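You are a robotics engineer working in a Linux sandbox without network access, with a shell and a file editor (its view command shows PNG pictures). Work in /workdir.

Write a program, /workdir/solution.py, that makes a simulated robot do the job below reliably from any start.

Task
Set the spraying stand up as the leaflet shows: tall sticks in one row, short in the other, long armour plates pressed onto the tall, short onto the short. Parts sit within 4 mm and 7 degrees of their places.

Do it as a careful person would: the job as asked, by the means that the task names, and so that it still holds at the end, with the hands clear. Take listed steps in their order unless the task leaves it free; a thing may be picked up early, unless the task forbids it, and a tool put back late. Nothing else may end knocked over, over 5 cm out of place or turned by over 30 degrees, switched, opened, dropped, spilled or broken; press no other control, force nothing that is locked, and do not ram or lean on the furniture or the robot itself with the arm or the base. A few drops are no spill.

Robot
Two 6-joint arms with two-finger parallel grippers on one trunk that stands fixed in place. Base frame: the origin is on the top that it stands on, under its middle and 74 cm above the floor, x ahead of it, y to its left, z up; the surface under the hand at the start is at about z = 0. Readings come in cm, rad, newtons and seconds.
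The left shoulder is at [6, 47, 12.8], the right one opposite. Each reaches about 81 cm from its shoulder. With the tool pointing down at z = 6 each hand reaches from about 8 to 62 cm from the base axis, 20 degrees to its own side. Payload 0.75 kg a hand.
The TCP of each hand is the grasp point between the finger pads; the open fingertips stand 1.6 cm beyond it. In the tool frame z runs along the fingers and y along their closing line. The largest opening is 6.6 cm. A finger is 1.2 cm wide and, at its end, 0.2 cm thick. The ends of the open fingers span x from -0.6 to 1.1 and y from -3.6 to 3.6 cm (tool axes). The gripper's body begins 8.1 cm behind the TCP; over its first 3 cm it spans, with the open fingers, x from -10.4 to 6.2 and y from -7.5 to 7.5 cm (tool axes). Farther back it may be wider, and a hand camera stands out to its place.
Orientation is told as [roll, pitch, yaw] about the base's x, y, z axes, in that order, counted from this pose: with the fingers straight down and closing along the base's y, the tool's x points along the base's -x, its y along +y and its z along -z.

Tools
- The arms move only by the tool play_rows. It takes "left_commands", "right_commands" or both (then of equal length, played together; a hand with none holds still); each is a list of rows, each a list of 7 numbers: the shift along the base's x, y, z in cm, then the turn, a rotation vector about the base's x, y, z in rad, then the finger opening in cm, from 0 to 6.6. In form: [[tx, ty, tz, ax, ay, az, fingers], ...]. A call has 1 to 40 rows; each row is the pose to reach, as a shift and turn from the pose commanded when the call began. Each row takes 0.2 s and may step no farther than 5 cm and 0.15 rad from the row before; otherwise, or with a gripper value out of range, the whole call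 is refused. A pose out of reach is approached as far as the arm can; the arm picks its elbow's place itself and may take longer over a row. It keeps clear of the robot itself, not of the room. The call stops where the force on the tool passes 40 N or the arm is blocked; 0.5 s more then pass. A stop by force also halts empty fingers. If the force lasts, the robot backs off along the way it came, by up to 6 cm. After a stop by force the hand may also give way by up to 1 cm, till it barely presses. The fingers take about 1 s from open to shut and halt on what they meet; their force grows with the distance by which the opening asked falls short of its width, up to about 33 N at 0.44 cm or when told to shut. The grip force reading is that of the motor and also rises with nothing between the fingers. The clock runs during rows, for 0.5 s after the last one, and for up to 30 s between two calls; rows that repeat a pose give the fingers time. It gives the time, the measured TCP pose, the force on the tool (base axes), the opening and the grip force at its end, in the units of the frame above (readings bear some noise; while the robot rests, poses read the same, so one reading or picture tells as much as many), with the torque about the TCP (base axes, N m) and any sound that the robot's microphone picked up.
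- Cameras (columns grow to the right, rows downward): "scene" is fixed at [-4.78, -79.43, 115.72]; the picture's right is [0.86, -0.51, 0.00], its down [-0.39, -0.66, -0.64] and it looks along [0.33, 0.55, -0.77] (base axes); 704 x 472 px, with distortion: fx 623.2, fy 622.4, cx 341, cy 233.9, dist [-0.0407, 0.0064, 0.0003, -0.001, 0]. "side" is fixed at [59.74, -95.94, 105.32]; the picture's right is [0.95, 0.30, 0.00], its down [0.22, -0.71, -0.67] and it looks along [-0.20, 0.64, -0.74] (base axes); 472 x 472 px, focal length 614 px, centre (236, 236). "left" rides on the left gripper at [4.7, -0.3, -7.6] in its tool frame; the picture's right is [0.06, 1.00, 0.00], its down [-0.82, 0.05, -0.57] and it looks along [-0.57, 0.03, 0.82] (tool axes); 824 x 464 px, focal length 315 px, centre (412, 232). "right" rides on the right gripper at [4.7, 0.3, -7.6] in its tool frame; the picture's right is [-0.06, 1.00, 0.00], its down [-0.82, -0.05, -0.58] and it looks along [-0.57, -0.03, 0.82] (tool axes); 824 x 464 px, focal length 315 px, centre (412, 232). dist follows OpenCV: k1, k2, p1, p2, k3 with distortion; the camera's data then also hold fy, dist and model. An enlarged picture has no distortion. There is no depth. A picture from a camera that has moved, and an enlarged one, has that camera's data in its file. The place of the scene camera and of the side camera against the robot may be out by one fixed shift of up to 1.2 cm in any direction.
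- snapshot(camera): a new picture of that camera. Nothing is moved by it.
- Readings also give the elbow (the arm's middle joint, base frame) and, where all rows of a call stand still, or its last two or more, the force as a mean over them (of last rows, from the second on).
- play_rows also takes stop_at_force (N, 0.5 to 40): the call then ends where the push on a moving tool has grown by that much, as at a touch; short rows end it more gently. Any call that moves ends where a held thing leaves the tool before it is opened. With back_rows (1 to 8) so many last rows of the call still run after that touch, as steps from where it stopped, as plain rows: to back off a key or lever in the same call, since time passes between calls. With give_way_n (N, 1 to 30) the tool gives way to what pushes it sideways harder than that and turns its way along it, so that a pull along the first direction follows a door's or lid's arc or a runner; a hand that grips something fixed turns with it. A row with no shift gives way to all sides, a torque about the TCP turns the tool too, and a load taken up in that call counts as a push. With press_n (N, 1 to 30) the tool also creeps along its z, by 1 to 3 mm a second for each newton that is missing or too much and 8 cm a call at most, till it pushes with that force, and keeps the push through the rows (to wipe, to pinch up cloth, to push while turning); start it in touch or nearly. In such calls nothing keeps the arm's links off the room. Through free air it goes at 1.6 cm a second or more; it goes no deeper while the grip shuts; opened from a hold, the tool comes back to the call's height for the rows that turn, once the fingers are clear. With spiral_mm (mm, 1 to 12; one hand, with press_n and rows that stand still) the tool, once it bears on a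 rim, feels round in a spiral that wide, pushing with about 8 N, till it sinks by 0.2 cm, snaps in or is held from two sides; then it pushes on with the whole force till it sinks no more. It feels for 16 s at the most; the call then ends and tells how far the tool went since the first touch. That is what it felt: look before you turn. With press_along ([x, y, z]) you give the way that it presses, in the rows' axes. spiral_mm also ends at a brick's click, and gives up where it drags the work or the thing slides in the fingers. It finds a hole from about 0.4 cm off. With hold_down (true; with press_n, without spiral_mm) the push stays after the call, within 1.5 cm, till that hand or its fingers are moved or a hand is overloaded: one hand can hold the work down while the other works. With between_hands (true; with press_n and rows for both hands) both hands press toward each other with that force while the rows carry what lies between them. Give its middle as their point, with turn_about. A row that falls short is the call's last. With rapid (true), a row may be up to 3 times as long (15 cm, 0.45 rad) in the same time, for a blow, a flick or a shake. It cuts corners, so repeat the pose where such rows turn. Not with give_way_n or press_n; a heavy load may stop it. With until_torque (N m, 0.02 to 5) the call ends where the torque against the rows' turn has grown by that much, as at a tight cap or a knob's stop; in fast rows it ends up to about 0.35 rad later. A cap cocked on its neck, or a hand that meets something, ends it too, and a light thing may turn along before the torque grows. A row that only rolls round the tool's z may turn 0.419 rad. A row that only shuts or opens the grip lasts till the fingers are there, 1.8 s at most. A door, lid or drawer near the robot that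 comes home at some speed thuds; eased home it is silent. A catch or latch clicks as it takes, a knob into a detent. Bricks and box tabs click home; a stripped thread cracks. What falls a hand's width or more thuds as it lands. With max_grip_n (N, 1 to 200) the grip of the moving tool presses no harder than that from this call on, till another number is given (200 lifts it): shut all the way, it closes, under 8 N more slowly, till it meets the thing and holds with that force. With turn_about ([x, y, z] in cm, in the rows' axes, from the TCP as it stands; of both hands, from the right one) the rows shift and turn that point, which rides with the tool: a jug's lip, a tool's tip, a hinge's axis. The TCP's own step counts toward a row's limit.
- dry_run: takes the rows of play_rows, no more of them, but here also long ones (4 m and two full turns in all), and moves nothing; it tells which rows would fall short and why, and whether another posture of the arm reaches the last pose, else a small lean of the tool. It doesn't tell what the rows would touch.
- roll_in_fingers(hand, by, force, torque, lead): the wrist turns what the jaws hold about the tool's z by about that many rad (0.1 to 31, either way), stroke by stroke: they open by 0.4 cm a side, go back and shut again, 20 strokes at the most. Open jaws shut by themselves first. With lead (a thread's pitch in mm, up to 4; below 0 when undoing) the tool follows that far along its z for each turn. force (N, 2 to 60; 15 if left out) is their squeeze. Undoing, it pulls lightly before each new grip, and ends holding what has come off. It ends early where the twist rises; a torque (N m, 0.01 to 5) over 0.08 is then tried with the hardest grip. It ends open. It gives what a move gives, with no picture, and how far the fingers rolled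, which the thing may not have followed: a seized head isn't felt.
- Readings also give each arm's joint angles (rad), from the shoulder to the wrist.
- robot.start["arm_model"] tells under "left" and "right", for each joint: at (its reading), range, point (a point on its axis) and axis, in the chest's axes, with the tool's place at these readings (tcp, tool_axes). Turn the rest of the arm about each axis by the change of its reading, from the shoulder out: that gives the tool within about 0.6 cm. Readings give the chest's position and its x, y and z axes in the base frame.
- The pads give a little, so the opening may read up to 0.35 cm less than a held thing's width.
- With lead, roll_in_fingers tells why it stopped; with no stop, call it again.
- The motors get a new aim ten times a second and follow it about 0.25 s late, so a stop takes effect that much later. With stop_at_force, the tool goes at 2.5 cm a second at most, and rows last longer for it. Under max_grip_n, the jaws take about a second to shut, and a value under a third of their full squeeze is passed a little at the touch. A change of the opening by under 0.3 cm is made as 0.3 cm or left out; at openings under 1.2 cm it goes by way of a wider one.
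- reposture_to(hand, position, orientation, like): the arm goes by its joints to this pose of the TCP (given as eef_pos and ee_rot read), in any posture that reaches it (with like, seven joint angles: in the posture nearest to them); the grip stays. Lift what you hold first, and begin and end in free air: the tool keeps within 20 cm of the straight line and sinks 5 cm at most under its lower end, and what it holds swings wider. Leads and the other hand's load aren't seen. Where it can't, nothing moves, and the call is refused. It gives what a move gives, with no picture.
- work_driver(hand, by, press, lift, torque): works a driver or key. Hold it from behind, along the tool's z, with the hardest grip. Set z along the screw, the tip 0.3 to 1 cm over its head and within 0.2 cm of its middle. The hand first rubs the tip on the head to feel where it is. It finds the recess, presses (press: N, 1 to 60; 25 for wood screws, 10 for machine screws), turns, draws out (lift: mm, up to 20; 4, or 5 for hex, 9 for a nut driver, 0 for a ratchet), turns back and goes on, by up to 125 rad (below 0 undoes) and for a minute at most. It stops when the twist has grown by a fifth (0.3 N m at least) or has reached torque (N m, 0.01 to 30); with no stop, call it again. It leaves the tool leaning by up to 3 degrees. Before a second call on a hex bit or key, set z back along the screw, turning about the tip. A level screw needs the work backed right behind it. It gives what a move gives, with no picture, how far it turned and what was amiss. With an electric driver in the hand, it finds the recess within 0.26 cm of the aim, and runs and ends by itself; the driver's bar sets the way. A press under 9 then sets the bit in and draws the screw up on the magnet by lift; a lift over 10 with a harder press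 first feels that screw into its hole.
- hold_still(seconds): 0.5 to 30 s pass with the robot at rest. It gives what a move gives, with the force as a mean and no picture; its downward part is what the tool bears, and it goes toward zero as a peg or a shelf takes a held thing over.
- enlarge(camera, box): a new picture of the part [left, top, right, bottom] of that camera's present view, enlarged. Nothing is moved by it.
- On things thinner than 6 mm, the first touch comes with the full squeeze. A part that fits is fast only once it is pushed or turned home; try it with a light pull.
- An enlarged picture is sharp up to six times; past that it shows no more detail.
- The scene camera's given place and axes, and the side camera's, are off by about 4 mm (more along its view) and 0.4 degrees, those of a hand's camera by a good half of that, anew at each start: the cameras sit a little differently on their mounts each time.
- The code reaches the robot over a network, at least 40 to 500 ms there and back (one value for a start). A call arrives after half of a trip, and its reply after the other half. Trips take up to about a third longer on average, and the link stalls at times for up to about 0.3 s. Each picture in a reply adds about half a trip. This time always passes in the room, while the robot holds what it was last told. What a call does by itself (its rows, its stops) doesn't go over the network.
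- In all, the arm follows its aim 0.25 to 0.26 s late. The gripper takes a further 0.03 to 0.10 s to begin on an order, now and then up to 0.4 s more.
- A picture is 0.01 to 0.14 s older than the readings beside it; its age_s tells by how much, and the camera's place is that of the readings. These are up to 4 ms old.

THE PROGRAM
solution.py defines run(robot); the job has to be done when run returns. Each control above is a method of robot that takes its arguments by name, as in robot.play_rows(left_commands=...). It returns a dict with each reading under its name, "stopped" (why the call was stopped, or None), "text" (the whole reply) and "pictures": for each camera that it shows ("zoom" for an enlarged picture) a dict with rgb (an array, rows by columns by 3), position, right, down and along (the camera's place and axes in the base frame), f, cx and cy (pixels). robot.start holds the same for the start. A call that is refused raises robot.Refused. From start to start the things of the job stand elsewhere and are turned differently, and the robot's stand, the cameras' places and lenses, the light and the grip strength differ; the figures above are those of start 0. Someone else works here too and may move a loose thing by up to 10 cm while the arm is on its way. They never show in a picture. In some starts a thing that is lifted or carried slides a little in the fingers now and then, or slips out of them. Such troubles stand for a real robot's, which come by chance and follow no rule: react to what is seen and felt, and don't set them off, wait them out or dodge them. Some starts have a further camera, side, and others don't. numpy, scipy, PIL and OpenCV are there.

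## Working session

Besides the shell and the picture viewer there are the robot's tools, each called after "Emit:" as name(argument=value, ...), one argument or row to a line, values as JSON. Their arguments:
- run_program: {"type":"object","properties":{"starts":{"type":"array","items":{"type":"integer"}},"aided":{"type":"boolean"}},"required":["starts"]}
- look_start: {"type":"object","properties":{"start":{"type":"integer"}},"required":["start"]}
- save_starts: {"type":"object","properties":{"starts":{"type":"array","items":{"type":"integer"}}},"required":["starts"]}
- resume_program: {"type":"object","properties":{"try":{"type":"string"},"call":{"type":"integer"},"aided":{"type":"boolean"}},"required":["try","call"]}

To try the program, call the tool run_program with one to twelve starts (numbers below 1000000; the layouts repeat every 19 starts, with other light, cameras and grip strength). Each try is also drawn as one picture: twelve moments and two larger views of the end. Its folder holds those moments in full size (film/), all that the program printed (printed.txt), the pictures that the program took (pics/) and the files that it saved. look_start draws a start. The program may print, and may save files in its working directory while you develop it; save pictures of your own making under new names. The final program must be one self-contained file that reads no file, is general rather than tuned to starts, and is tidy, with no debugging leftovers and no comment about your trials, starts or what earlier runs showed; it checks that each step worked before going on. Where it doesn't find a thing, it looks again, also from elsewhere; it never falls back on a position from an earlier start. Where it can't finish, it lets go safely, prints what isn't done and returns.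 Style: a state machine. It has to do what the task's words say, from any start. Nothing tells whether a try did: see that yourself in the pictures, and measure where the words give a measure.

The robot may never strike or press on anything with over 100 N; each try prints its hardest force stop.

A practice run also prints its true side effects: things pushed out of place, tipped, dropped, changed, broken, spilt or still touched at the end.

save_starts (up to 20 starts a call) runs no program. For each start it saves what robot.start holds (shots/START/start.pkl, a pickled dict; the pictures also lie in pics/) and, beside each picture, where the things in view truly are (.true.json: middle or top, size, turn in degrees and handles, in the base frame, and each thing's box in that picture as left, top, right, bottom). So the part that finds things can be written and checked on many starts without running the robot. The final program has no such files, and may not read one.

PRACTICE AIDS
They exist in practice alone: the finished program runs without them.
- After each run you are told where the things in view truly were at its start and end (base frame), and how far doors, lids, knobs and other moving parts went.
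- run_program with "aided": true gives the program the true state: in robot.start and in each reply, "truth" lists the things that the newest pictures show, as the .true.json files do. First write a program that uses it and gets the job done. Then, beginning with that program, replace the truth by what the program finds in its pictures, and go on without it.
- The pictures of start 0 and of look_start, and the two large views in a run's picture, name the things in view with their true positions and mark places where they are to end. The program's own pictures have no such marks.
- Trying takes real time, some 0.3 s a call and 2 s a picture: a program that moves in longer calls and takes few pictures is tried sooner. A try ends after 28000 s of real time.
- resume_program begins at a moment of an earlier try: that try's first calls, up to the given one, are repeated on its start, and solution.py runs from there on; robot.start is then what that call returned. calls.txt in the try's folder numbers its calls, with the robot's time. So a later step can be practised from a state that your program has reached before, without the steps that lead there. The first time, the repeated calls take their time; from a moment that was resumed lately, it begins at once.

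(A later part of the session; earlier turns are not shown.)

Emit:
run_program(
  starts=[6,3,9,5,1,2],
  aided=true,
)

```text
start 6: the program ran to its end; ended at 799 s after 473 calls; force stops 0; side effects: prep plate is still touched; picture: runs/016_start6/film.png
truly, at the start (base frame, cm): tall painting stick middle [39.0, 19.0, 6.1], turned -90.0 degrees; tall painting stick middle [39.0, 24.0, 6.1], turned -90.0 degrees; tall painting stick middle [39.0, 29.0, 6.1], turned -90.0 degrees; tall painting stick middle [39.0, 34.0, 6.1], turned -90.0 degrees; short painting stick middle [39.0, -19.0, 4.6], turned -90.0 degrees; short painting stick middle [39.0, -24.0, 4.6], turned -90.0 degrees; short painting stick middle [39.0, -29.0, 4.6], turned -90.0 degrees; short painting stick middle [39.0, -34.0, 4.6], turned -90.0 degrees; long bent armour plate middle [26.3, -9.1, 1.5], turned 150.0 degrees; long bent armour plate middle [26.6, 39.2, 1.5], turned -12.0 degrees; long bent armour plate middle [22.6, 7.8, 1.5], turned -118.0 degrees; long bent armour plate middle [16.7, 16.4, 1.5], turned -46.0 degrees; short bent armour plate middle [26.5, -1.2, 1.5], turned 69.0 degrees; short bent armour plate middle [26.3, -34.2, 1.5], turned 84.0 degrees; short bent armour plate middle [23.0, -20.1, 1.5], turned -138.0 degrees; short bent armour plate middle [14.2, -23.9, 0.7], turned 74.0 degrees
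truly, at the end (base frame, cm): tall painting stick middle [39.3, -8.1, 6.5], turned -156.0 degrees; tall painting stick middle [39.2, -2.6, 6.5], turned -140.0 degrees; tall painting stick middle [39.1, 2.8, 6.5], turned -144.0 degrees; tall painting stick middle [39.0, 8.2, 6.5], turned -121.0 degrees; short painting stick middle [33.6, 8.1, 5.0], turned -149.0 degrees; short painting stick middle [33.9, -8.2, 5.0], turned -115.0 degrees; short painting stick middle [33.7, 2.6, 5.0], turned -136.0 degrees; short painting stick middle [33.8, -2.7, 5.0], turned -119.0 degrees; long bent armour plate middle [39.3, -8.1, 11.2], turned 99.0 degrees; long bent armour plate middle [39.1, 2.8, 11.2], turned -85.0 degrees; long bent armour plate middle [39.2, -2.6, 11.2], turned -95.0 degrees; long bent armour plate middle [39.0, 8.2, 11.2], turned -89.0 degrees; short bent armour plate middle [33.6, 8.1, 8.2], turned 91.0 degrees; short bent armour plate middle [33.9, -8.2, 8.2], turned 91.0 degrees; short bent armour plate middle [33.7, 2.6, 8.2], turned -89.0 degrees; short bent armour plate middle [33.4, -46.3, 21.7], turned -90.0 degrees
Could not bring the part over its place: there is no free way for the right arm
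Could not bring the part over its place: there is no free way for the right arm
Could not bring the part over its place: there is no free way for the right arm
Could not bring the part over its place: there is no free way for the right arm
Not done: short plate 2
real 1485 cpu 42 troubles 7

start 3: the program ran to its end; ended at 963 s after 506 calls; force stops 0; side effects: none; picture: runs/016_start3/film.png
truly, at the start (base frame, cm): tall painting stick middle [44.0, 19.0, 6.1], turned -90.0 degrees; tall painting stick middle [44.0, 24.0, 6.1], turned -90.0 degrees; tall painting stick middle [44.0, 29.0, 6.1], turned -90.0 degrees; tall painting stick middle [44.0, 34.0, 6.1], turned -90.0 degrees; short painting stick middle [44.0, -19.0, 4.6], turned -90.0 degrees; short painting stick middle [44.0, -24.0, 4.6], turned -90.0 degrees; short painting stick middle [44.0, -29.0, 4.6], turned -90.0 degrees; short painting stick middle [44.0, -34.0, 4.6], turned -90.0 degrees; long bent armour plate middle [48.3, 16.0, 1.5], turned 71.0 degrees; long bent armour plate middle [31.6, 37.7, 1.5], turned 63.0 degrees; long bent armour plate middle [22.7, 22.3, 1.5], turned 138.0 degrees; long bent armour plate middle [27.0, 1.4, 1.5], turned 35.0 degrees; short bent armour plate middle [44.5, -14.8, 1.5], turned -143.0 degrees; short bent armour plate middle [51.5, -30.3, 1.0], turned -89.0 degrees; short bent armour plate middle [26.1, 8.8, 1.5], turned 76.0 degrees; short bent armour plate middle [24.0, -25.1, 1.5], turned -17.0 degrees
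truly, at the end (base frame, cm): tall painting stick middle [44.2, -8.1, 6.5], turned -165.0 degrees; tall painting stick middle [44.1, 2.7, 6.5], turned -72.0 degrees; tall painting stick middle [44.1, 8.1, 6.5], turned -101.0 degrees; tall painting stick middle [44.1, -2.7, 6.5], turned -131.0 degrees; short painting stick middle [38.7, 2.7, 5.0], turned -114.0 degrees; short painting stick middle [38.7, 8.0, 5.0], turned -31.0 degrees; short painting stick middle [38.8, -8.2, 5.0], turned -103.0 degrees; short painting stick middle [38.7, -2.7, 5.0], turned -110.0 degrees; long bent armour plate middle [44.1, 8.1, 11.2], turned 91.0 degrees; long bent armour plate middle [44.2, -8.1, 11.2], turned -91.0 degrees; long bent armour plate middle [44.1, -2.7, 11.2], turned -90.0 degrees; long bent armour plate middle [44.1, 2.7, 11.2], turned -90.0 degrees; short bent armour plate middle [44.5, -14.8, 1.5], turned -143.0 degrees; short bent armour plate middle [38.7, -2.7, 8.2], turned 89.0 degrees; short bent armour plate middle [38.7, 2.7, 8.2], turned 91.0 degrees; short bent armour plate middle [38.7, 8.0, 8.2], turned 90.0 degrees
Could not decide which part goes where next: no short plate is in sight and in reach
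Not done: short plate 1
real 1607 cpu 54 troubles 6

start 9: the program ran to its end; ended at 790 s after 517 calls; force stops 0; side effects: none; picture: runs/016_start9/film.png
truly, at the start (base frame, cm): tall painting stick middle [39.0, 19.0, 6.1], turned -90.0 degrees; tall painting stick middle [39.0, 24.0, 6.1], turned -90.0 degrees; tall painting stick middle [39.0, 29.0, 6.1], turned -90.0 degrees; tall painting stick middle [39.0, 34.0, 6.1], turned -90.0 degrees; short painting stick middle [39.0, -19.0, 4.6], turned -90.0 degrees; short painting stick middle [39.0, -24.0, 4.6], turned -90.0 degrees; short painting stick middle [39.0, -29.0, 4.6], turned -90.0 degrees; short painting stick middle [39.0, -34.0, 4.6], turned -90.0 degrees; long bent armour plate middle [35.1, 18.8, 1.5], turned -111.0 degrees; long bent armour plate middle [30.2, 31.9, 1.5], turned 99.0 degrees; long bent armour plate middle [23.8, -8.5, 1.5], turned -18.0 degrees; long bent armour plate middle [23.3, 4.7, 1.5], turned 25.0 degrees; short bent armour plate middle [47.0, -1.7, 0.9], turned -51.0 degrees; short bent armour plate middle [44.2, -41.5, 0.7], turned 7.0 degrees; short bent armour plate middle [21.5, -21.3, 1.5], turned -46.0 degrees; short bent armour plate middle [13.7, -30.7, 0.9], turned 88.0 degrees
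truly, at the end (base frame, cm): tall painting stick middle [39.2, -8.1, 6.5], turned -169.0 degrees; tall painting stick middle [39.2, -2.7, 6.5], turned -136.0 degrees; tall painting stick middle [39.1, 2.7, 6.5], turned -146.0 degrees; tall painting stick middle [39.1, 8.1, 6.5], turned -99.0 degrees; short painting stick middle [33.8, -2.8, 5.0], turned -119.0 degrees; short painting stick middle [33.7, 2.6, 5.0], turned -120.0 degrees; long bent armour plate middle [39.1, 8.1, 11.2], turned 90.0 degrees; long bent armour plate middle [39.2, -8.1, 11.2], turned -90.0 degrees; long bent armour plate middle [39.1, 2.7, 11.2], turned -90.0 degrees; long bent armour plate middle [39.2, -2.7, 11.2], turned 90.0 degrees; short bent armour plate middle [47.0, -1.7, 0.9], turned -51.0 degrees; short bent armour plate middle [33.8, -8.2, 8.2], turned 90.0 degrees; short bent armour plate middle [33.7, 8.0, 8.2], turned 90.0 degrees; short bent armour plate middle [13.7, -30.7, 0.9], turned 88.0 degrees; duster middle [18.1, -66.2, 1.6], its own corners [[12.3, -72.6, 0.1], [8.3, -65.4, 0.3], [26.8, -64.3, 0.1], [24.7, -73.1, 0.1]], 27% lying open
Could not put a stick into its hole: the tall stick misses its hole
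Could not close the fingers on the part: the short plate is not where it was
Could not close the fingers on the part: the fingers do not get down to the short plate
Could not close the fingers on the part: the fingers do not get down to the short plate
Not done: short plate 2, short plate 3
real 1316 cpu 48 troubles 6

start 5: the program ran to its end; ended at 567 s after 331 calls; force stops 0; side effects: none; picture: runs/016_start5/film.png
truly, at the start (base frame, cm): tall painting stick middle [39.0, 19.0, 6.1], turned -90.0 degrees; tall painting stick middle [39.0, 24.0, 6.1], turned -90.0 degrees; tall painting stick middle [39.0, 29.0, 6.1], turned -90.0 degrees; tall painting stick middle [39.0, 34.0, 6.1], turned -90.0 degrees; short painting stick middle [39.0, -19.0, 4.6], turned -90.0 degrees; short painting stick middle [39.0, -24.0, 4.6], turned -90.0 degrees; short painting stick middle [39.0, -29.0, 4.6], turned -90.0 degrees; short painting stick middle [39.0, -34.0, 4.6], turned -90.0 degrees; long bent armour plate middle [47.0, 17.8, 0.9], turned 73.0 degrees; long bent armour plate middle [47.1, 38.3, 0.9], turned 110.0 degrees; long bent armour plate middle [21.8, 37.2, 1.5], turned 17.0 degrees; long bent armour plate middle [24.9, 0.0, 1.5], turned -59.0 degrees; short bent armour plate middle [26.9, -16.5, 1.5], turned -110.0 degrees; short bent armour plate middle [43.9, -39.0, 1.5], turned 174.0 degrees; short bent armour plate middle [18.0, 5.7, 1.5], turned -161.0 degrees; short bent armour plate middle [21.7, -29.6, 1.5], turned -146.0 degrees
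truly, at the end (base frame, cm): tall painting stick middle [39.1, -8.1, 6.5], turned -92.0 degrees; tall painting stick middle [39.2, 8.1, 6.5], turned -128.0 degrees; tall painting stick middle [39.1, -2.7, 6.5], turned -150.0 degrees; tall painting stick middle [39.1, 2.7, 6.5], turned -129.0 degrees; short painting stick middle [39.0, -19.0, 4.6], turned -90.0 degrees; short painting stick middle [39.0, -24.0, 4.6], turned -90.0 degrees; short painting stick middle [39.0, -29.0, 4.6], turned -90.0 degrees; short painting stick middle [39.0, -34.0, 4.6], turned -90.0 degrees; long bent armour plate middle [39.1, 2.7, 11.2], turned 90.0 degrees; long bent armour plate middle [47.1, 38.3, 0.9], turned 110.0 degrees; long bent armour plate middle [39.1, -8.1, 11.2], turned 89.0 degrees; long bent armour plate middle [39.1, -2.7, 11.2], turned -90.0 degrees; short bent armour plate middle [26.9, -16.5, 1.5], turned -110.0 degrees; short bent armour plate middle [43.9, -39.0, 1.5], turned 174.0 degrees; short bent armour plate middle [18.0, 5.7, 1.5], turned -161.0 degrees; short bent armour plate middle [21.7, -29.6, 1.5], turned -146.0 degrees
Could not close the fingers on the part: the long plate is not where it was
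Could not decide which part goes where next: no long plate is in sight and in reach
Not done: long plate 4, short stick 1, short stick 2, short stick 3, short stick 4, short plate 1, short plate 2, short plate 3, short plate 4
real 883 cpu 45 troubles 7

start 1: the program ran to its end; ended at 933 s after 570 calls; force stops 0; side effects: none; picture: runs/016_start1/film.png
truly, at the start (base frame, cm): tall painting stick middle [44.0, 14.0, 6.1], turned -90.0 degrees; tall painting stick middle [44.0, 19.0, 6.1], turned -90.0 degrees; tall painting stick middle [44.0, 24.0, 6.1], turned -90.0 degrees; tall painting stick middle [44.0, 29.0, 6.1], turned -90.0 degrees; short painting stick middle [44.0, -24.0, 4.6], turned -90.0 degrees; short painting stick middle [44.0, -29.0, 4.6], turned -90.0 degrees; short painting stick middle [44.0, -34.0, 4.6], turned -90.0 degrees; short painting stick middle [44.0, -39.0, 4.6], turned -90.0 degrees; long bent armour plate middle [39.4, 10.6, 1.5], turned -24.0 degrees; long bent armour plate middle [36.6, 22.6, 1.5], turned -140.0 degrees; long bent armour plate middle [19.0, -15.4, 1.1], turned -20.0 degrees; long bent armour plate middle [29.9, 9.1, 1.5], turned 1.0 degrees; short bent armour plate middle [40.9, -22.0, 1.5], turned 89.0 degrees; short bent armour plate middle [30.9, -42.6, 1.5], turned -150.0 degrees; short bent armour plate middle [23.4, -22.9, 1.5], turned -75.0 degrees; short bent armour plate middle [23.0, -36.0, 1.5], turned 29.0 degrees
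truly, at the end (base frame, cm): tall painting stick middle [44.1, -13.2, 6.5], turned 159.0 degrees; tall painting stick middle [44.1, -7.8, 6.5], turned -165.0 degrees; tall painting stick middle [44.1, 3.1, 6.5], turned -104.0 degrees; tall painting stick middle [44.1, -2.4, 6.5], turned -104.0 degrees; short painting stick middle [38.7, -13.2, 5.0], turned -101.0 degrees; short painting stick middle [38.7, -7.8, 5.0], turned -118.0 degrees; short painting stick middle [38.7, 3.0, 5.0], turned -62.0 degrees; short painting stick middle [38.7, -2.4, 5.0], turned -90.0 degrees; long bent armour plate middle [44.1, -13.2, 11.2], turned -90.0 degrees; long bent armour plate middle [44.1, -7.8, 11.2], turned -90.0 degrees; long bent armour plate middle [44.1, -2.4, 11.2], turned -88.0 degrees; long bent armour plate middle [44.1, 3.1, 11.2], turned 90.0 degrees; short bent armour plate middle [38.7, -7.8, 8.2], turned 90.0 degrees; short bent armour plate middle [38.7, -2.4, 8.2], turned -90.0 degrees; short bent armour plate middle [38.7, -13.2, 8.2], turned 90.0 degrees; short bent armour plate middle [38.7, 3.0, 8.2], turned 90.0 degrees
The stand is set up.
real 1633 cpu 47 troubles 0

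start 2: the program ran to its end; ended at 1069 s after 641 calls; force stops 0; side effects: none; picture: runs/016_start2/film.png
truly, at the start (base frame, cm): tall painting stick middle [44.0, 14.0, 6.1], turned -90.0 degrees; tall painting stick middle [44.0, 19.0, 6.1], turned -90.0 degrees; tall painting stick middle [44.0, 24.0, 6.1], turned -90.0 degrees; tall painting stick middle [44.0, 29.0, 6.1], turned -90.0 degrees; short painting stick middle [44.0, -24.0, 4.6], turned -90.0 degrees; short painting stick middle [44.0, -29.0, 4.6], turned -90.0 degrees; short painting stick middle [44.0, -34.0, 4.6], turned -90.0 degrees; short painting stick middle [44.0, -39.0, 4.6], turned -90.0 degrees; long bent armour plate middle [31.5, 5.7, 1.5], turned -90.0 degrees; long bent armour plate middle [42.5, 36.6, 1.0], turned 13.0 degrees; long bent armour plate middle [25.2, 26.9, 1.5], turned -85.0 degrees; long bent armour plate middle [21.2, 9.3, 1.5], turned 76.0 degrees; short bent armour plate middle [46.3, -19.3, 1.5], turned -40.0 degrees; short bent armour plate middle [51.9, -45.4, 0.7], turned 114.0 degrees; short bent armour plate middle [24.2, -7.6, 1.5], turned -27.0 degrees; short bent armour plate middle [17.2, -32.3, 0.7], turned -89.0 degrees
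truly, at the end (base frame, cm): tall painting stick middle [44.1, -13.2, 6.5], turned -165.0 degrees; tall painting stick middle [44.1, -7.8, 6.5], turned -147.0 degrees; tall painting stick middle [44.1, 3.1, 6.5], turned -105.0 degrees; tall painting stick middle [44.1, -2.4, 6.5], turned -106.0 degrees; short painting stick middle [38.7, -2.4, 5.0], turned -100.0 degrees; short painting stick middle [38.7, 3.0, 5.0], turned -144.0 degrees; short painting stick middle [38.7, -13.2, 5.0], turned -89.0 degrees; short painting stick middle [38.7, -7.8, 5.0], turned -119.0 degrees; long bent armour plate middle [44.1, -2.4, 11.2], turned -90.0 degrees; long bent armour plate middle [44.1, -7.8, 11.2], turned -90.0 degrees; long bent armour plate middle [44.1, 3.1, 11.2], turned 90.0 degrees; long bent armour plate middle [44.1, -13.2, 11.2], turned 89.0 degrees; short bent armour plate middle [38.7, -13.2, 8.2], turned 90.0 degrees; short bent armour plate middle [38.7, -2.4, 8.2], turned -90.0 degrees; short bent armour plate middle [38.7, 3.0, 8.2], turned -88.0 degrees; short bent armour plate middle [24.4, 4.9, 1.7], turned 120.0 degrees
Could not line the part up just above its place: the short plate does not show in the fingers
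Could not line the part up just above its place: the short plate does not show in the fingers
Could not close the fingers on the part: the short plate is not where it was
Could not close the fingers on the part: the short plate is not where it was
Not done: short plate 2
real 1583 cpu 61 troubles 6
```

```bash
cd /workdir; wc -l src/*.py; cat dev/build.sh; ls runs | tail -20
```

```text
   140 src/10_head.py
   116 src/20_kin.py
   210 src/25_arm.py
   209 src/30_view.py
   173 src/40_locate.py
   291 src/50_things.py
   273 src/60_world.py
   284 src/70_plan.py
    90 src/80_hold.py
   472 src/90_job.py
  2258 total
#!/bin/bash
cd /workdir; cat src/*.py > dev/lib.py; cat src/*.py "$@" > solution.py; python3 -m py_compile solution.py
006_start0
006_start3
007_start0
008_start3
009_start3
010_start3
011_start3
012_start3
013_start0
013_start6
014_start0
014_start6
015_start0
015_start6
016_start1
016_start2
016_start3
016_start5
016_start6
016_start9
```

```bash
cd /workdir; cat src/10_head.py src/20_kin.py src/25_arm.py
```

```text
"""Sets up the spraying stand: tall sticks, long plates, short sticks, short plates.

The arms are calibrated as they work, from what the hand cameras see of the
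mat's grid and the stand's rings. Every part is located, picked, measured in
the fingers, put in its place and then checked in a new picture.
Lengths are in cm, angles in rad; poses are 4 x 4 matrices in the base frame.
"""
import copy
import enum
import itertools
from dataclasses import dataclass, field

import cv2
import numpy as np
from scipy.ndimage import gaussian_filter1d
from scipy.optimize import least_squares
from scipy.spatial.transform import Rotation

DEG = np.pi / 180
PIXEL_CENTRE = 0.5
EX, EY, EZ = np.eye(3)
CORNERS = np.array(list(itertools.product((-1, 1), repeat=3)))

# Sizes of the things on the table.
MAT_HALF = np.array([15.0, 40.0])
MAT_TOP = 0.8
GRID_STEP = 5.0
GRID_MARGIN = 2.0
LABEL = np.array([[x, y, MAT_TOP] for x in (-15.1, -13.2) for y in (21.5, 37.7)])
STAND_HALF = np.array([5.8, 11.3])
STAND_TOP = 3.2
HOLE_PITCH = 5.4
RING_RADIUS = 0.78
RACK_HALF = np.array([1.8, 10.5, 0.95])
RACK_TOP = 2.7
RACK_HOLES = np.array([[0, y, RACK_HALF[2]] for y in (-7.5, -2.5, 2.5, 7.5)])
LEAFLET_WIDTH, LEAFLET_LENGTH, LEAFLET_SLOPE = 42.5, 28.0, 56 * DEG
HOLES = np.array([[row * HOLE_PITCH / 2, col * HOLE_PITCH / 2, STAND_TOP]
                  for row in (1, -1) for col in (-3, -1, 1, 3)])


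class Trouble(Exception):
    """A step did not work; the state machine decides what to do about it."""


# ---------------------------------------------------------------- geometry

def unit(v):
    v = np.asarray(v, float)
    return v / np.maximum(np.linalg.norm(v, axis=-1, keepdims=True), 1e-12)


def rot(vector):
    return Rotation.from_rotvec(vector).as_matrix()


def rotvec(matrix):
    return Rotation.from_matrix(matrix).as_rotvec()


def pose(position=(0, 0, 0), rotation=None):
    T = np.eye(4)
    T[:3, 3] = position
    if rotation is not None:
        T[:3, :3] = rotation
    return T


def flat_pose(x, y, yaw, z=0.0):
    return pose((x, y, z), rot(EZ * yaw))


def inv(T):
    return pose(-T[:3, :3].T @ T[:3, 3], T[:3, :3].T)


def apply(T, points):
    return np.asarray(points, float) @ T[:3, :3].T + T[:3, 3]


def shifted(T, shift):
    T = np.array(T)
    T[..., :3, 3] += shift
    return T


def backed(T, distance):
    """Tool poses drawn back along their fingers."""
    return shifted(T, -distance * T[..., :3, 2])


def nudged(T, step):
    """T shifted by step[:3] and turned by step[3:], both in its own axes."""
    return T @ pose(step[:3], rot(step[3:]))


def offset(A, B):
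    """The step that nudges A onto B."""
    D = inv(A) @ B
    return np.r_[D[:3, 3], rotvec(D[:3, :3])]


def is_near(A, B, distance, angle):
    step = offset(A, B)
    return np.linalg.norm(step[:3]) < distance and np.linalg.norm(step[3:]) < angle


def angle_between(a, b):
    return float(np.arccos(np.clip(unit(a) @ unit(b), -1, 1)))


def angle_about(axis, a, b):
    """Signed angle about axis from a to b; a and b may be stacks of vectors."""
    a = a - (a @ axis)[..., None] * axis
    b = b - (b @ axis)[..., None] * axis
    return np.arctan2(np.cross(a, b) @ axis, np.sum(a * b, -1))


def wrap(angle):
    return (angle + np.pi) % (2 * np.pi) - np.pi


def ramp(value, low, high):
    return np.clip((value - low) / (high - low), 0, 1)


def orthonormal(columns):
    u, _, v = np.linalg.svd(np.array(columns, float).T)
    return u @ v


def camera_pose(picture):
    return pose(picture["position"], orthonormal([picture[key] for key in ("right", "down", "along")]))


def tool_rotation(yaw, lean=0.0):
    """Fingers down, then leant towards the heading yaw; the camera trails behind."""
    return rot(EZ * yaw) @ rot(-EY * lean) @ np.diag([-1.0, 1.0, -1.0])


# -------------------------------------------------------------- kinematics

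class Kinematics:
    """Forward and inverse kinematics of one arm, for stacks of postures."""
    MOVING = [0, 1, 3, 4, 5, 6]

    def __init__(self, model, chest):
        self.q0 = np.array(model["at"])[self.MOVING]
        self.limits = np.array(model["range"])[self.MOVING]
        self.points = np.array(model["point"])[self.MOVING] + chest
        self.axes = unit(np.array(model["axis"])[self.MOVING])
        self.tool = pose(np.array(model["tcp"]) + chest, orthonormal(model["tool_axes"]))
        self.cross = np.array([np.cross(np.eye(3), axis) for axis in self.axes])
        self.shoulder, elbow, wrist = self.points[[1, 2, 4]]
        self.wrist_in_tool = apply(inv(self.tool), wrist)
        outward = unit((wrist - self.shoulder) * [1, 1, 0])
        bones = np.array([elbow - self.shoulder, wrist - elbow])
        self.lengths = np.linalg.norm(bones, axis=1)
        upper, fore = np.arctan2(bones[:, 2], bones @ outward)
        self.angles0 = np.array([np.arctan2(outward[1], outward[0]), upper, fore - upper])
        self.signs = np.sign([self.axes[0, 2], *(self.axes[1:3] @ np.cross(outward, EZ))])
        self.bend0 = angle_about(self.axes[4], self.axes[3], self.axes[5])

    def _turn(self, joint, angle):
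        K, angle = self.cross[joint], np.asarray(angle)[..., None, None]
        return np.eye(3) + np.sin(angle) * K + (1 - np.cos(angle)) * (K @ K)

    def chain(self, q):
        """Tool poses, and a point and the axis of every joint."""
        q = np.asarray(q, float)
        R = np.broadcast_to(np.eye(3), q.shape[:-1] + (3, 3))
        t = np.zeros(q.shape[:-1] + (3,))
        points, axes = [], []
        for j in range(6):
            points.append(R @ self.points[j] + t)
            axes.append(R @ self.axes[j])
            R = R @ self._turn(j, q[..., j] - self.q0[j])
            t = points[-1] - R @ self.points[j]
        T = np.zeros(q.shape[:-1] + (4, 4))
        T[..., :3, :3], T[..., :3, 3], T[..., 3, 3] = R, t, 1
        return T @ self.tool, np.stack(points, -2), np.stack(axes, -2)

    def forward(self, q):
        return self.chain(q)[0]

    def inverse(self, T):
        """Elbow-up postures for the tool poses T; NaN where out of reach."""
        R = T[..., :3, :3]
        wrist = R @ self.wrist_in_tool + T[..., :3, 3] - self.shoulder
        span = np.linalg.norm(wrist, axis=-1)
        a, b = self.lengths
        with np.errstate(invalid="ignore"):
            upper = np.arcsin(wrist[..., 2] / span) + np.arccos((a * a + span ** 2 - b * b) / (2 * a * span))
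            elbow = -np.arccos((span ** 2 - a * a - b * b) / (2 * a * b))
        angles = np.stack([np.arctan2(wrist[..., 1], wrist[..., 0]), upper, elbow], -1)
        turn = np.zeros(span.shape + (6,))
        turn[..., :3] = wrap(angles - self.angles0) * self.signs
        arm = self._turn(0, turn[..., 0]) @ self._turn(1, turn[..., 1]) @ self._turn(2, turn[..., 2])
        rest = np.swapaxes(arm, -1, -2) @ R @ self.tool[:3, :3].T
        roll_axis = rest @ self.axes[5]
        bend = np.arccos(np.clip(roll_axis @ self.axes[3], -1, 1))
        turn[..., 4] = np.sign(self.bend0) * bend - self.bend0
        bent = self._turn(4, turn[..., 4])
        turn[..., 3] = angle_about(self.axes[3], bent @ self.axes[5], roll_axis)
        rest = np.swapaxes(self._turn(3, turn[..., 3]) @ bent, -1, -2) @ rest
        turn[..., 5] = angle_about(self.axes[5], self.axes[4], rest @ self.axes[4])
        return wrap(self.q0 + turn)

    def comfort(self, q):
        """Least room left (rad) to a joint limit, a stretched elbow or a straight wrist."""
        limits = np.minimum(q - self.limits[:, 0], self.limits[:, 1] - q).min(-1)
        elbow = -(self.angles0[2] + self.signs[2] * (q[..., 2] - self.q0[2])) - 0.35
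        wrist = np.abs(self.bend0 + q[..., 4] - self.q0[4]) - 0.25
        return np.nan_to_num(np.minimum(limits, np.minimum(elbow, wrist)), nan=-9.0)

    def gravity_arms(self, q):
        """Lever of the hand's weight about each joint, in units of 30 cm."""
        T, points, axes = self.chain(q)
        centre = T[..., :3, 3] - 12 * T[..., :3, 2] - 2 * T[..., :3, 0]
        return np.sum(axes * np.cross(centre[..., None, :] - points, -EZ), -1) / 30


class Calibration:
    """Kalman filter over both arms' errors and the stand's place on the mat."""
    OFFSET, SAG, PLAY, BASE, EYE = slice(0, 6), slice(6, 12), slice(12, 18), slice(18, 21), slice(21, 27)
    SIZE = 27
    PLAY_SIGMA = np.array([1.5, 1.5, 1.5, 2.5, 2.5, 3.0]) * 1e-3

    def __init__(self, names, stand):
        per_arm = np.r_[np.array([2, 2, 2, 4, 4, 4]) * DEG, 0, 0.01, 0.01, 0.02, 0.02, 0,
                        self.PLAY_SIGMA, 1.5, 1.5, 0.4, [0.25] * 3, [0.3 * DEG] * 3]
        self.blocks = {name: slice(3 + i * self.SIZE, 3 + (i + 1) * self.SIZE) for i, name in enumerate(names)}
        self.x = np.r_[stand, np.zeros(self.SIZE * len(names))]
        self.P = np.diag(np.r_[0.5, 0.5, 1.0 * DEG, np.tile(per_arm, len(names))] ** 2)

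    @property
    def stand(self):
        return flat_pose(*self.x[:3])

    def errors(self, name):
        return self.x[self.blocks[name]]

    def loosen_stand(self):
        """A push may shift the stand within its cleats."""
        self.P[:3, :3] += np.diag([0.06, 0.06, 0.25 * DEG]) ** 2

    def forget_play(self, name, travel):
        """The play in a joint changes as the arm moves on."""
        keep = np.exp(-(np.abs(travel) + 0.3 * np.abs(travel).max()) / 0.15)
        index = np.arange(len(self.x))[self.blocks[name]][self.PLAY]
        self.x[index] *= keep
        self.P[index] *= keep[:, None]
        self.P[:, index] *= keep
        self.P[index, index] += (1 - keep ** 2) * self.PLAY_SIGMA ** 2


# -------------------------------------------------------------------- arms

WIDE_OPEN = 6.6
FINGER_TIP = 1.65
# Cross-sections of a finger in tool axes: z, x from, x to, gap behind the pad, thickness.
FINGER = np.array([[FINGER_TIP, -0.35, 0.7, 0.0, 0.2], [0.0, -1.0, 0.95, 0.05, 0.9], [-2.0, -2.0, 1.45, 0.2, 1.8],
                   [-4.6, -3.2, 2.5, 0.4, 2.7], [-5.6, -3.0, 2.4, 0.4, 2.7]])
# Balls that cover the rest of the hand, in tool axes: x, y, z, radius.
HAND_BODY = np.array([[x, y, -8.6, 1.7] for x in (-1.4, 1.4) for y in np.linspace(-6.3, 6.3, 8)]
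                     + [[4.8, y, -8.7, 1.9] for y in (-0.7, 0.7)] + [[3.2, 0, -11.0, 2.2]]
                     + [[x, 0, -11.7, 3.0] for x in (-4.5, -7.3, -10.0)]
                     + [[0, y, -12.0, 3.3] for y in (-2, 2)] + [[0, 0, -16.0, 3.5], [0, 0, -20.0, 4.0]])


def finger_corners(opening, side, sections=FINGER):
    return np.array([[x, side * (opening / 2 + y), z]
                     for z, x0, x1, y0, y1 in sections for x in (x0, x1) for y in (y0, y1)])


def finger_skin():
    """Small balls spread over the surface of the shut finger on the +y side."""
    balls = []
    for z in (FINGER_TIP, 1.0, 0.3, -0.5, -1.3, -2.2, -3.3, -4.6, -6.2):
        x0, x1, y0, y1 = (np.interp(-z, -FINGER[:, 0], FINGER[:, k]) for k in range(1, 5))
        balls += [[x, y, z, 0.2 * ramp(-z, 0, 4)]
                  for x in np.linspace(x0, x1, int((x1 - x0) / 1.3) + 2) for y in (y0, y1)]
    return np.array(balls)


FINGER_SKIN = finger_skin()


def hand_balls(opening):
    finger = FINGER_SKIN + [0, opening / 2, 0, 0]
    return np.vstack([finger, finger * [1, -1, 1, 1], HAND_BODY])


class Arm:
    """One arm: where its hand truly is, and moves that allow for the joints' friction and give."""
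    FRICTION = np.array([2.5, 10.5, 7.5, 3.0, 3.0, 2.5]) * 1e-3
    STICKING = np.array([0, 1, 1, 0, 0, 0])
    STIFFNESS = np.array([90, 280, 340, 60, 220, 50]) * 100.0

    def __init__(self, robot, name, calibration):
        self.robot, self.name, self.calibration = robot, name, calibration
        start = robot.start
        self.kin = Kinematics(start["arm_model"][name], np.array(start["chest position"]))
        self.side = np.sign(self.kin.shoulder[1])
        self.grip = WIDE_OPEN
        self.snaps = self.looks = 0
        self.read(start)
        self.eye = inv(self.kin.forward(self.q)) @ camera_pose(start["pictures"][name])
        self.command = self.q_seen = self.q

    def read(self, reply):
        angles = Rotation.from_euler("xyz", reply[self.name + "_ee_rot"]).as_matrix()
        q = self.kin.inverse(pose(reply[self.name + "_eef_pos"], angles @ tool_rotation(0)))
        joints = np.array(reply[self.name + "_joint angles"])[Kinematics.MOVING]
        self.q = (q + joints) / 2 if np.all(np.abs(q - joints) < 0.02) else joints
        self.opening = reply[self.name + "_opening"]
        self.snaps += "snap" in str(reply.get("heard", ""))

    def read_camera(self, camera):
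        """Takes the joints' state from a picture's camera pose, and averages the camera's place on the hand."""
        self.looks += 1
        if self.looks < 6:
            self.eye = nudged(self.eye, offset(self.eye, inv(self.kin.forward(self.q)) @ camera) / (self.looks + 1))
        q = self.kin.inverse(camera @ inv(self.eye))
        self.q = q if np.all(np.abs(q - self.q) < 0.02) else self.q
        self.calibration.forget_play(self.name, self.q - self.q_seen)
        self.q_seen = self.q

    def _bias(self, q, errors):
        C = Calibration
        return errors[..., C.OFFSET] + errors[..., C.PLAY] + errors[..., C.SAG] * self.kin.gravity_arms(q)

    def tool_at(self, q, errors=None):
        """The true tool pose at these joint readings."""
        errors = self.calibration.errors(self.name) if errors is None else errors
        T = self.kin.forward(q + self._bias(q, errors))
        T[..., :3, 3] += errors[..., Calibration.BASE]
        return T

    def camera_in_tool(self, errors=None):
        errors = self.calibration.errors(self.name) if errors is None else errors
        return nudged(self.eye, errors[Calibration.EYE])

    @property
    def tool(self):
        return self.tool_at(self.q)

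    def joints_for(self, T):
        """The joint readings at which the tool truly has the poses T."""
        errors = self.calibration.errors(self.name)
        q = self.kin.inverse(shifted(np.asarray(T), -errors[Calibration.BASE]))
        return q - self._bias(q - errors[Calibration.OFFSET], errors)

    def bones(self, q):
        """The true tool poses, and the places of shoulder, elbow and wrist."""
        errors = self.calibration.errors(self.name)
        tools, points, _ = self.kin.chain(q + self._bias(q, errors))
        return shifted(tools, errors[Calibration.BASE]), points[..., [1, 2, 4], :] + errors[Calibration.BASE]

    def play(self, commands):
        """Sends joint commands as rows; returns why the call stopped, or None."""
        origin, poses = self.kin.forward(self.command), self.kin.forward(commands)
        rows = np.c_[poses[:, :3, 3] - origin[:3, 3], rotvec(poses[:, :3, :3] @ origin[:3, :3].T),
                     np.full(len(poses), self.grip)]
        reply = self.robot.play_rows(**{self.name + "_commands": rows.tolist()})
        self.read(reply)
        self.command = self.q if reply["stopped"] else commands[-1]
        return reply["stopped"]

    def run(self, commands):
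        for part in np.array_split(np.array(commands), -(-len(commands) // 22)):
            stopped = self.play(part)
            if stopped:
                raise Trouble(f"the {self.name} arm was stopped: {stopped}")

    def _eased(self, a, b, speed):
        """Joint commands from a to b, gentle at both ends and within the limits of a row."""
        poses = self.kin.forward(np.linspace(a, b, 21))
        shift = np.linalg.norm(np.diff(poses[:, :3, 3], axis=0), axis=1).max() * 20
        turn = np.linalg.norm(rotvec(poses[1:, :3, :3] @ poses[:-1, :3, :3].swapaxes(1, 2)), axis=1).max() * 20
        count = max(1, int(np.ceil(max(shift / speed, turn / 0.135))))
        pace = np.ones(1) if count == 1 else np.r_[0.5, np.ones(count - 1), 0.5]
        return list(a + (np.cumsum(pace) / pace.sum())[:, None] * (b - a))

    def move(self, waypoints, speed=4.0):
        """Moves through joint waypoints, each command leading its goal by the joint's friction."""
        if not np.all(np.isfinite(waypoints)):
            raise Trouble(f"a pose is out of the {self.name} arm's reach")
        start = q = self.q
        lead, commands = self.command - q, []
        for goal in waypoints:
            command = q + lead
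            lead = lead + (np.sign(goal - q) * self.FRICTION - lead) * ramp(np.abs(goal - q), 0.0008, 0.003)
            commands += self._eased(command, goal + lead, speed)
            q = goal
        lead = lead * self.STICKING
        self.run(commands + commands[-1:] + [q + lead])
        lag = np.clip(self.command - self.q, -self.FRICTION, self.FRICTION)
        self.command = self.q + np.where(np.abs(q - start) > 0.015, lead, lag)

    def glide(self, T, speed=1.5):
        """Moves the tool straight to the pose T."""
        start, way = self.tool, offset(self.tool, T)
        count = int(np.ceil(max(np.linalg.norm(way[:3]) / 1.5, np.linalg.norm(way[3:]) / 0.1, 1)))
        self.move(self.joints_for([nudged(start, way * k / count) for k in range(1, count + 1)]), speed)

    def _levers(self, point):
        """How a point of the tool moves with each joint."""
        tool, pivots, axes = self.kin.chain(self.q)
        return np.cross(axes, apply(tool, point) - pivots).T

    def _sidestep(self, point, target):
        """The change, in the joints that stick least, that brings a point of the tool plumb over target."""
        ease = np.array([1.0, 0.0, 0.0, 1.5, 2.0, 0.0])
        J = self._levers(point)[:2] * ease
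        return ease * (J.T @ np.linalg.solve(J @ J.T + 9 * np.eye(2), (target - apply(self.tool, point))[:2]))

    def trim(self, point, target, tolerance=0.1):
        for _ in range(3):
            if np.linalg.norm((target - apply(self.tool, point))[:2]) > tolerance:
                self.move([self.q + self._sidestep(point, target)], speed=1.0)

    def creep(self, point, target, stride=0.5):
        """Takes a point of the tool up or down to target in short steps that keep it plumb; stops if held up."""
        way, stalls = np.sign(target[2] - apply(self.tool, point)[2]), 0
        while stalls < 2:
            height = apply(self.tool, point)[2]
            left = way * (target[2] - height)
            if left < 0.12:
                break
            step = left / np.ceil(left / stride)
            here, there = self.joints_for([self.tool, shifted(self.tool, way * step * EZ)])
            self.move([self.q + there - here + 0.8 * self._sidestep(point, target)], speed=0.6)
            stalls += way * (apply(self.tool, point)[2] - height) < 0.3 * step

    def settle(self, T, point, speed=1.0):
        """Glides to the pose T and brings a point of the tool to its place there; returns the miss."""
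        target = apply(T, point)
        for _ in range(2):
            self.glide(T, speed)
            if abs(apply(self.tool, point)[2] - target[2]) < 0.12:
                break
        self.trim(point, target)
        return np.linalg.norm(apply(self.tool, point) - target)

    def push(self, point, forces):
        """Presses down with a point of the tool, by each force in turn, without letting it wander sideways."""
        tool, start, levers = self.kin.forward(self.q), apply(self.tool, point), self._levers(point)
        aside = np.zeros(2)
        for force in forces:
            gone = apply(self.tool, point) - start
            aside = aside - 0.5 * gone[:2]
            give = -levers[2] * force / self.STIFFNESS
            command = (self.kin.inverse(shifted(tool, np.r_[aside, gone[2]]))
                       + give + np.tanh(give / self.FRICTION) * self.FRICTION)
            self.run([(command + self.command) / 2, command, command])
            yield force

    def relax(self):
        self.run(self._eased(self.command, self.q, 1.5))

        self.grip = float(min(opening, WIDE_OPEN))
        self.run([self.command] * 3)
```

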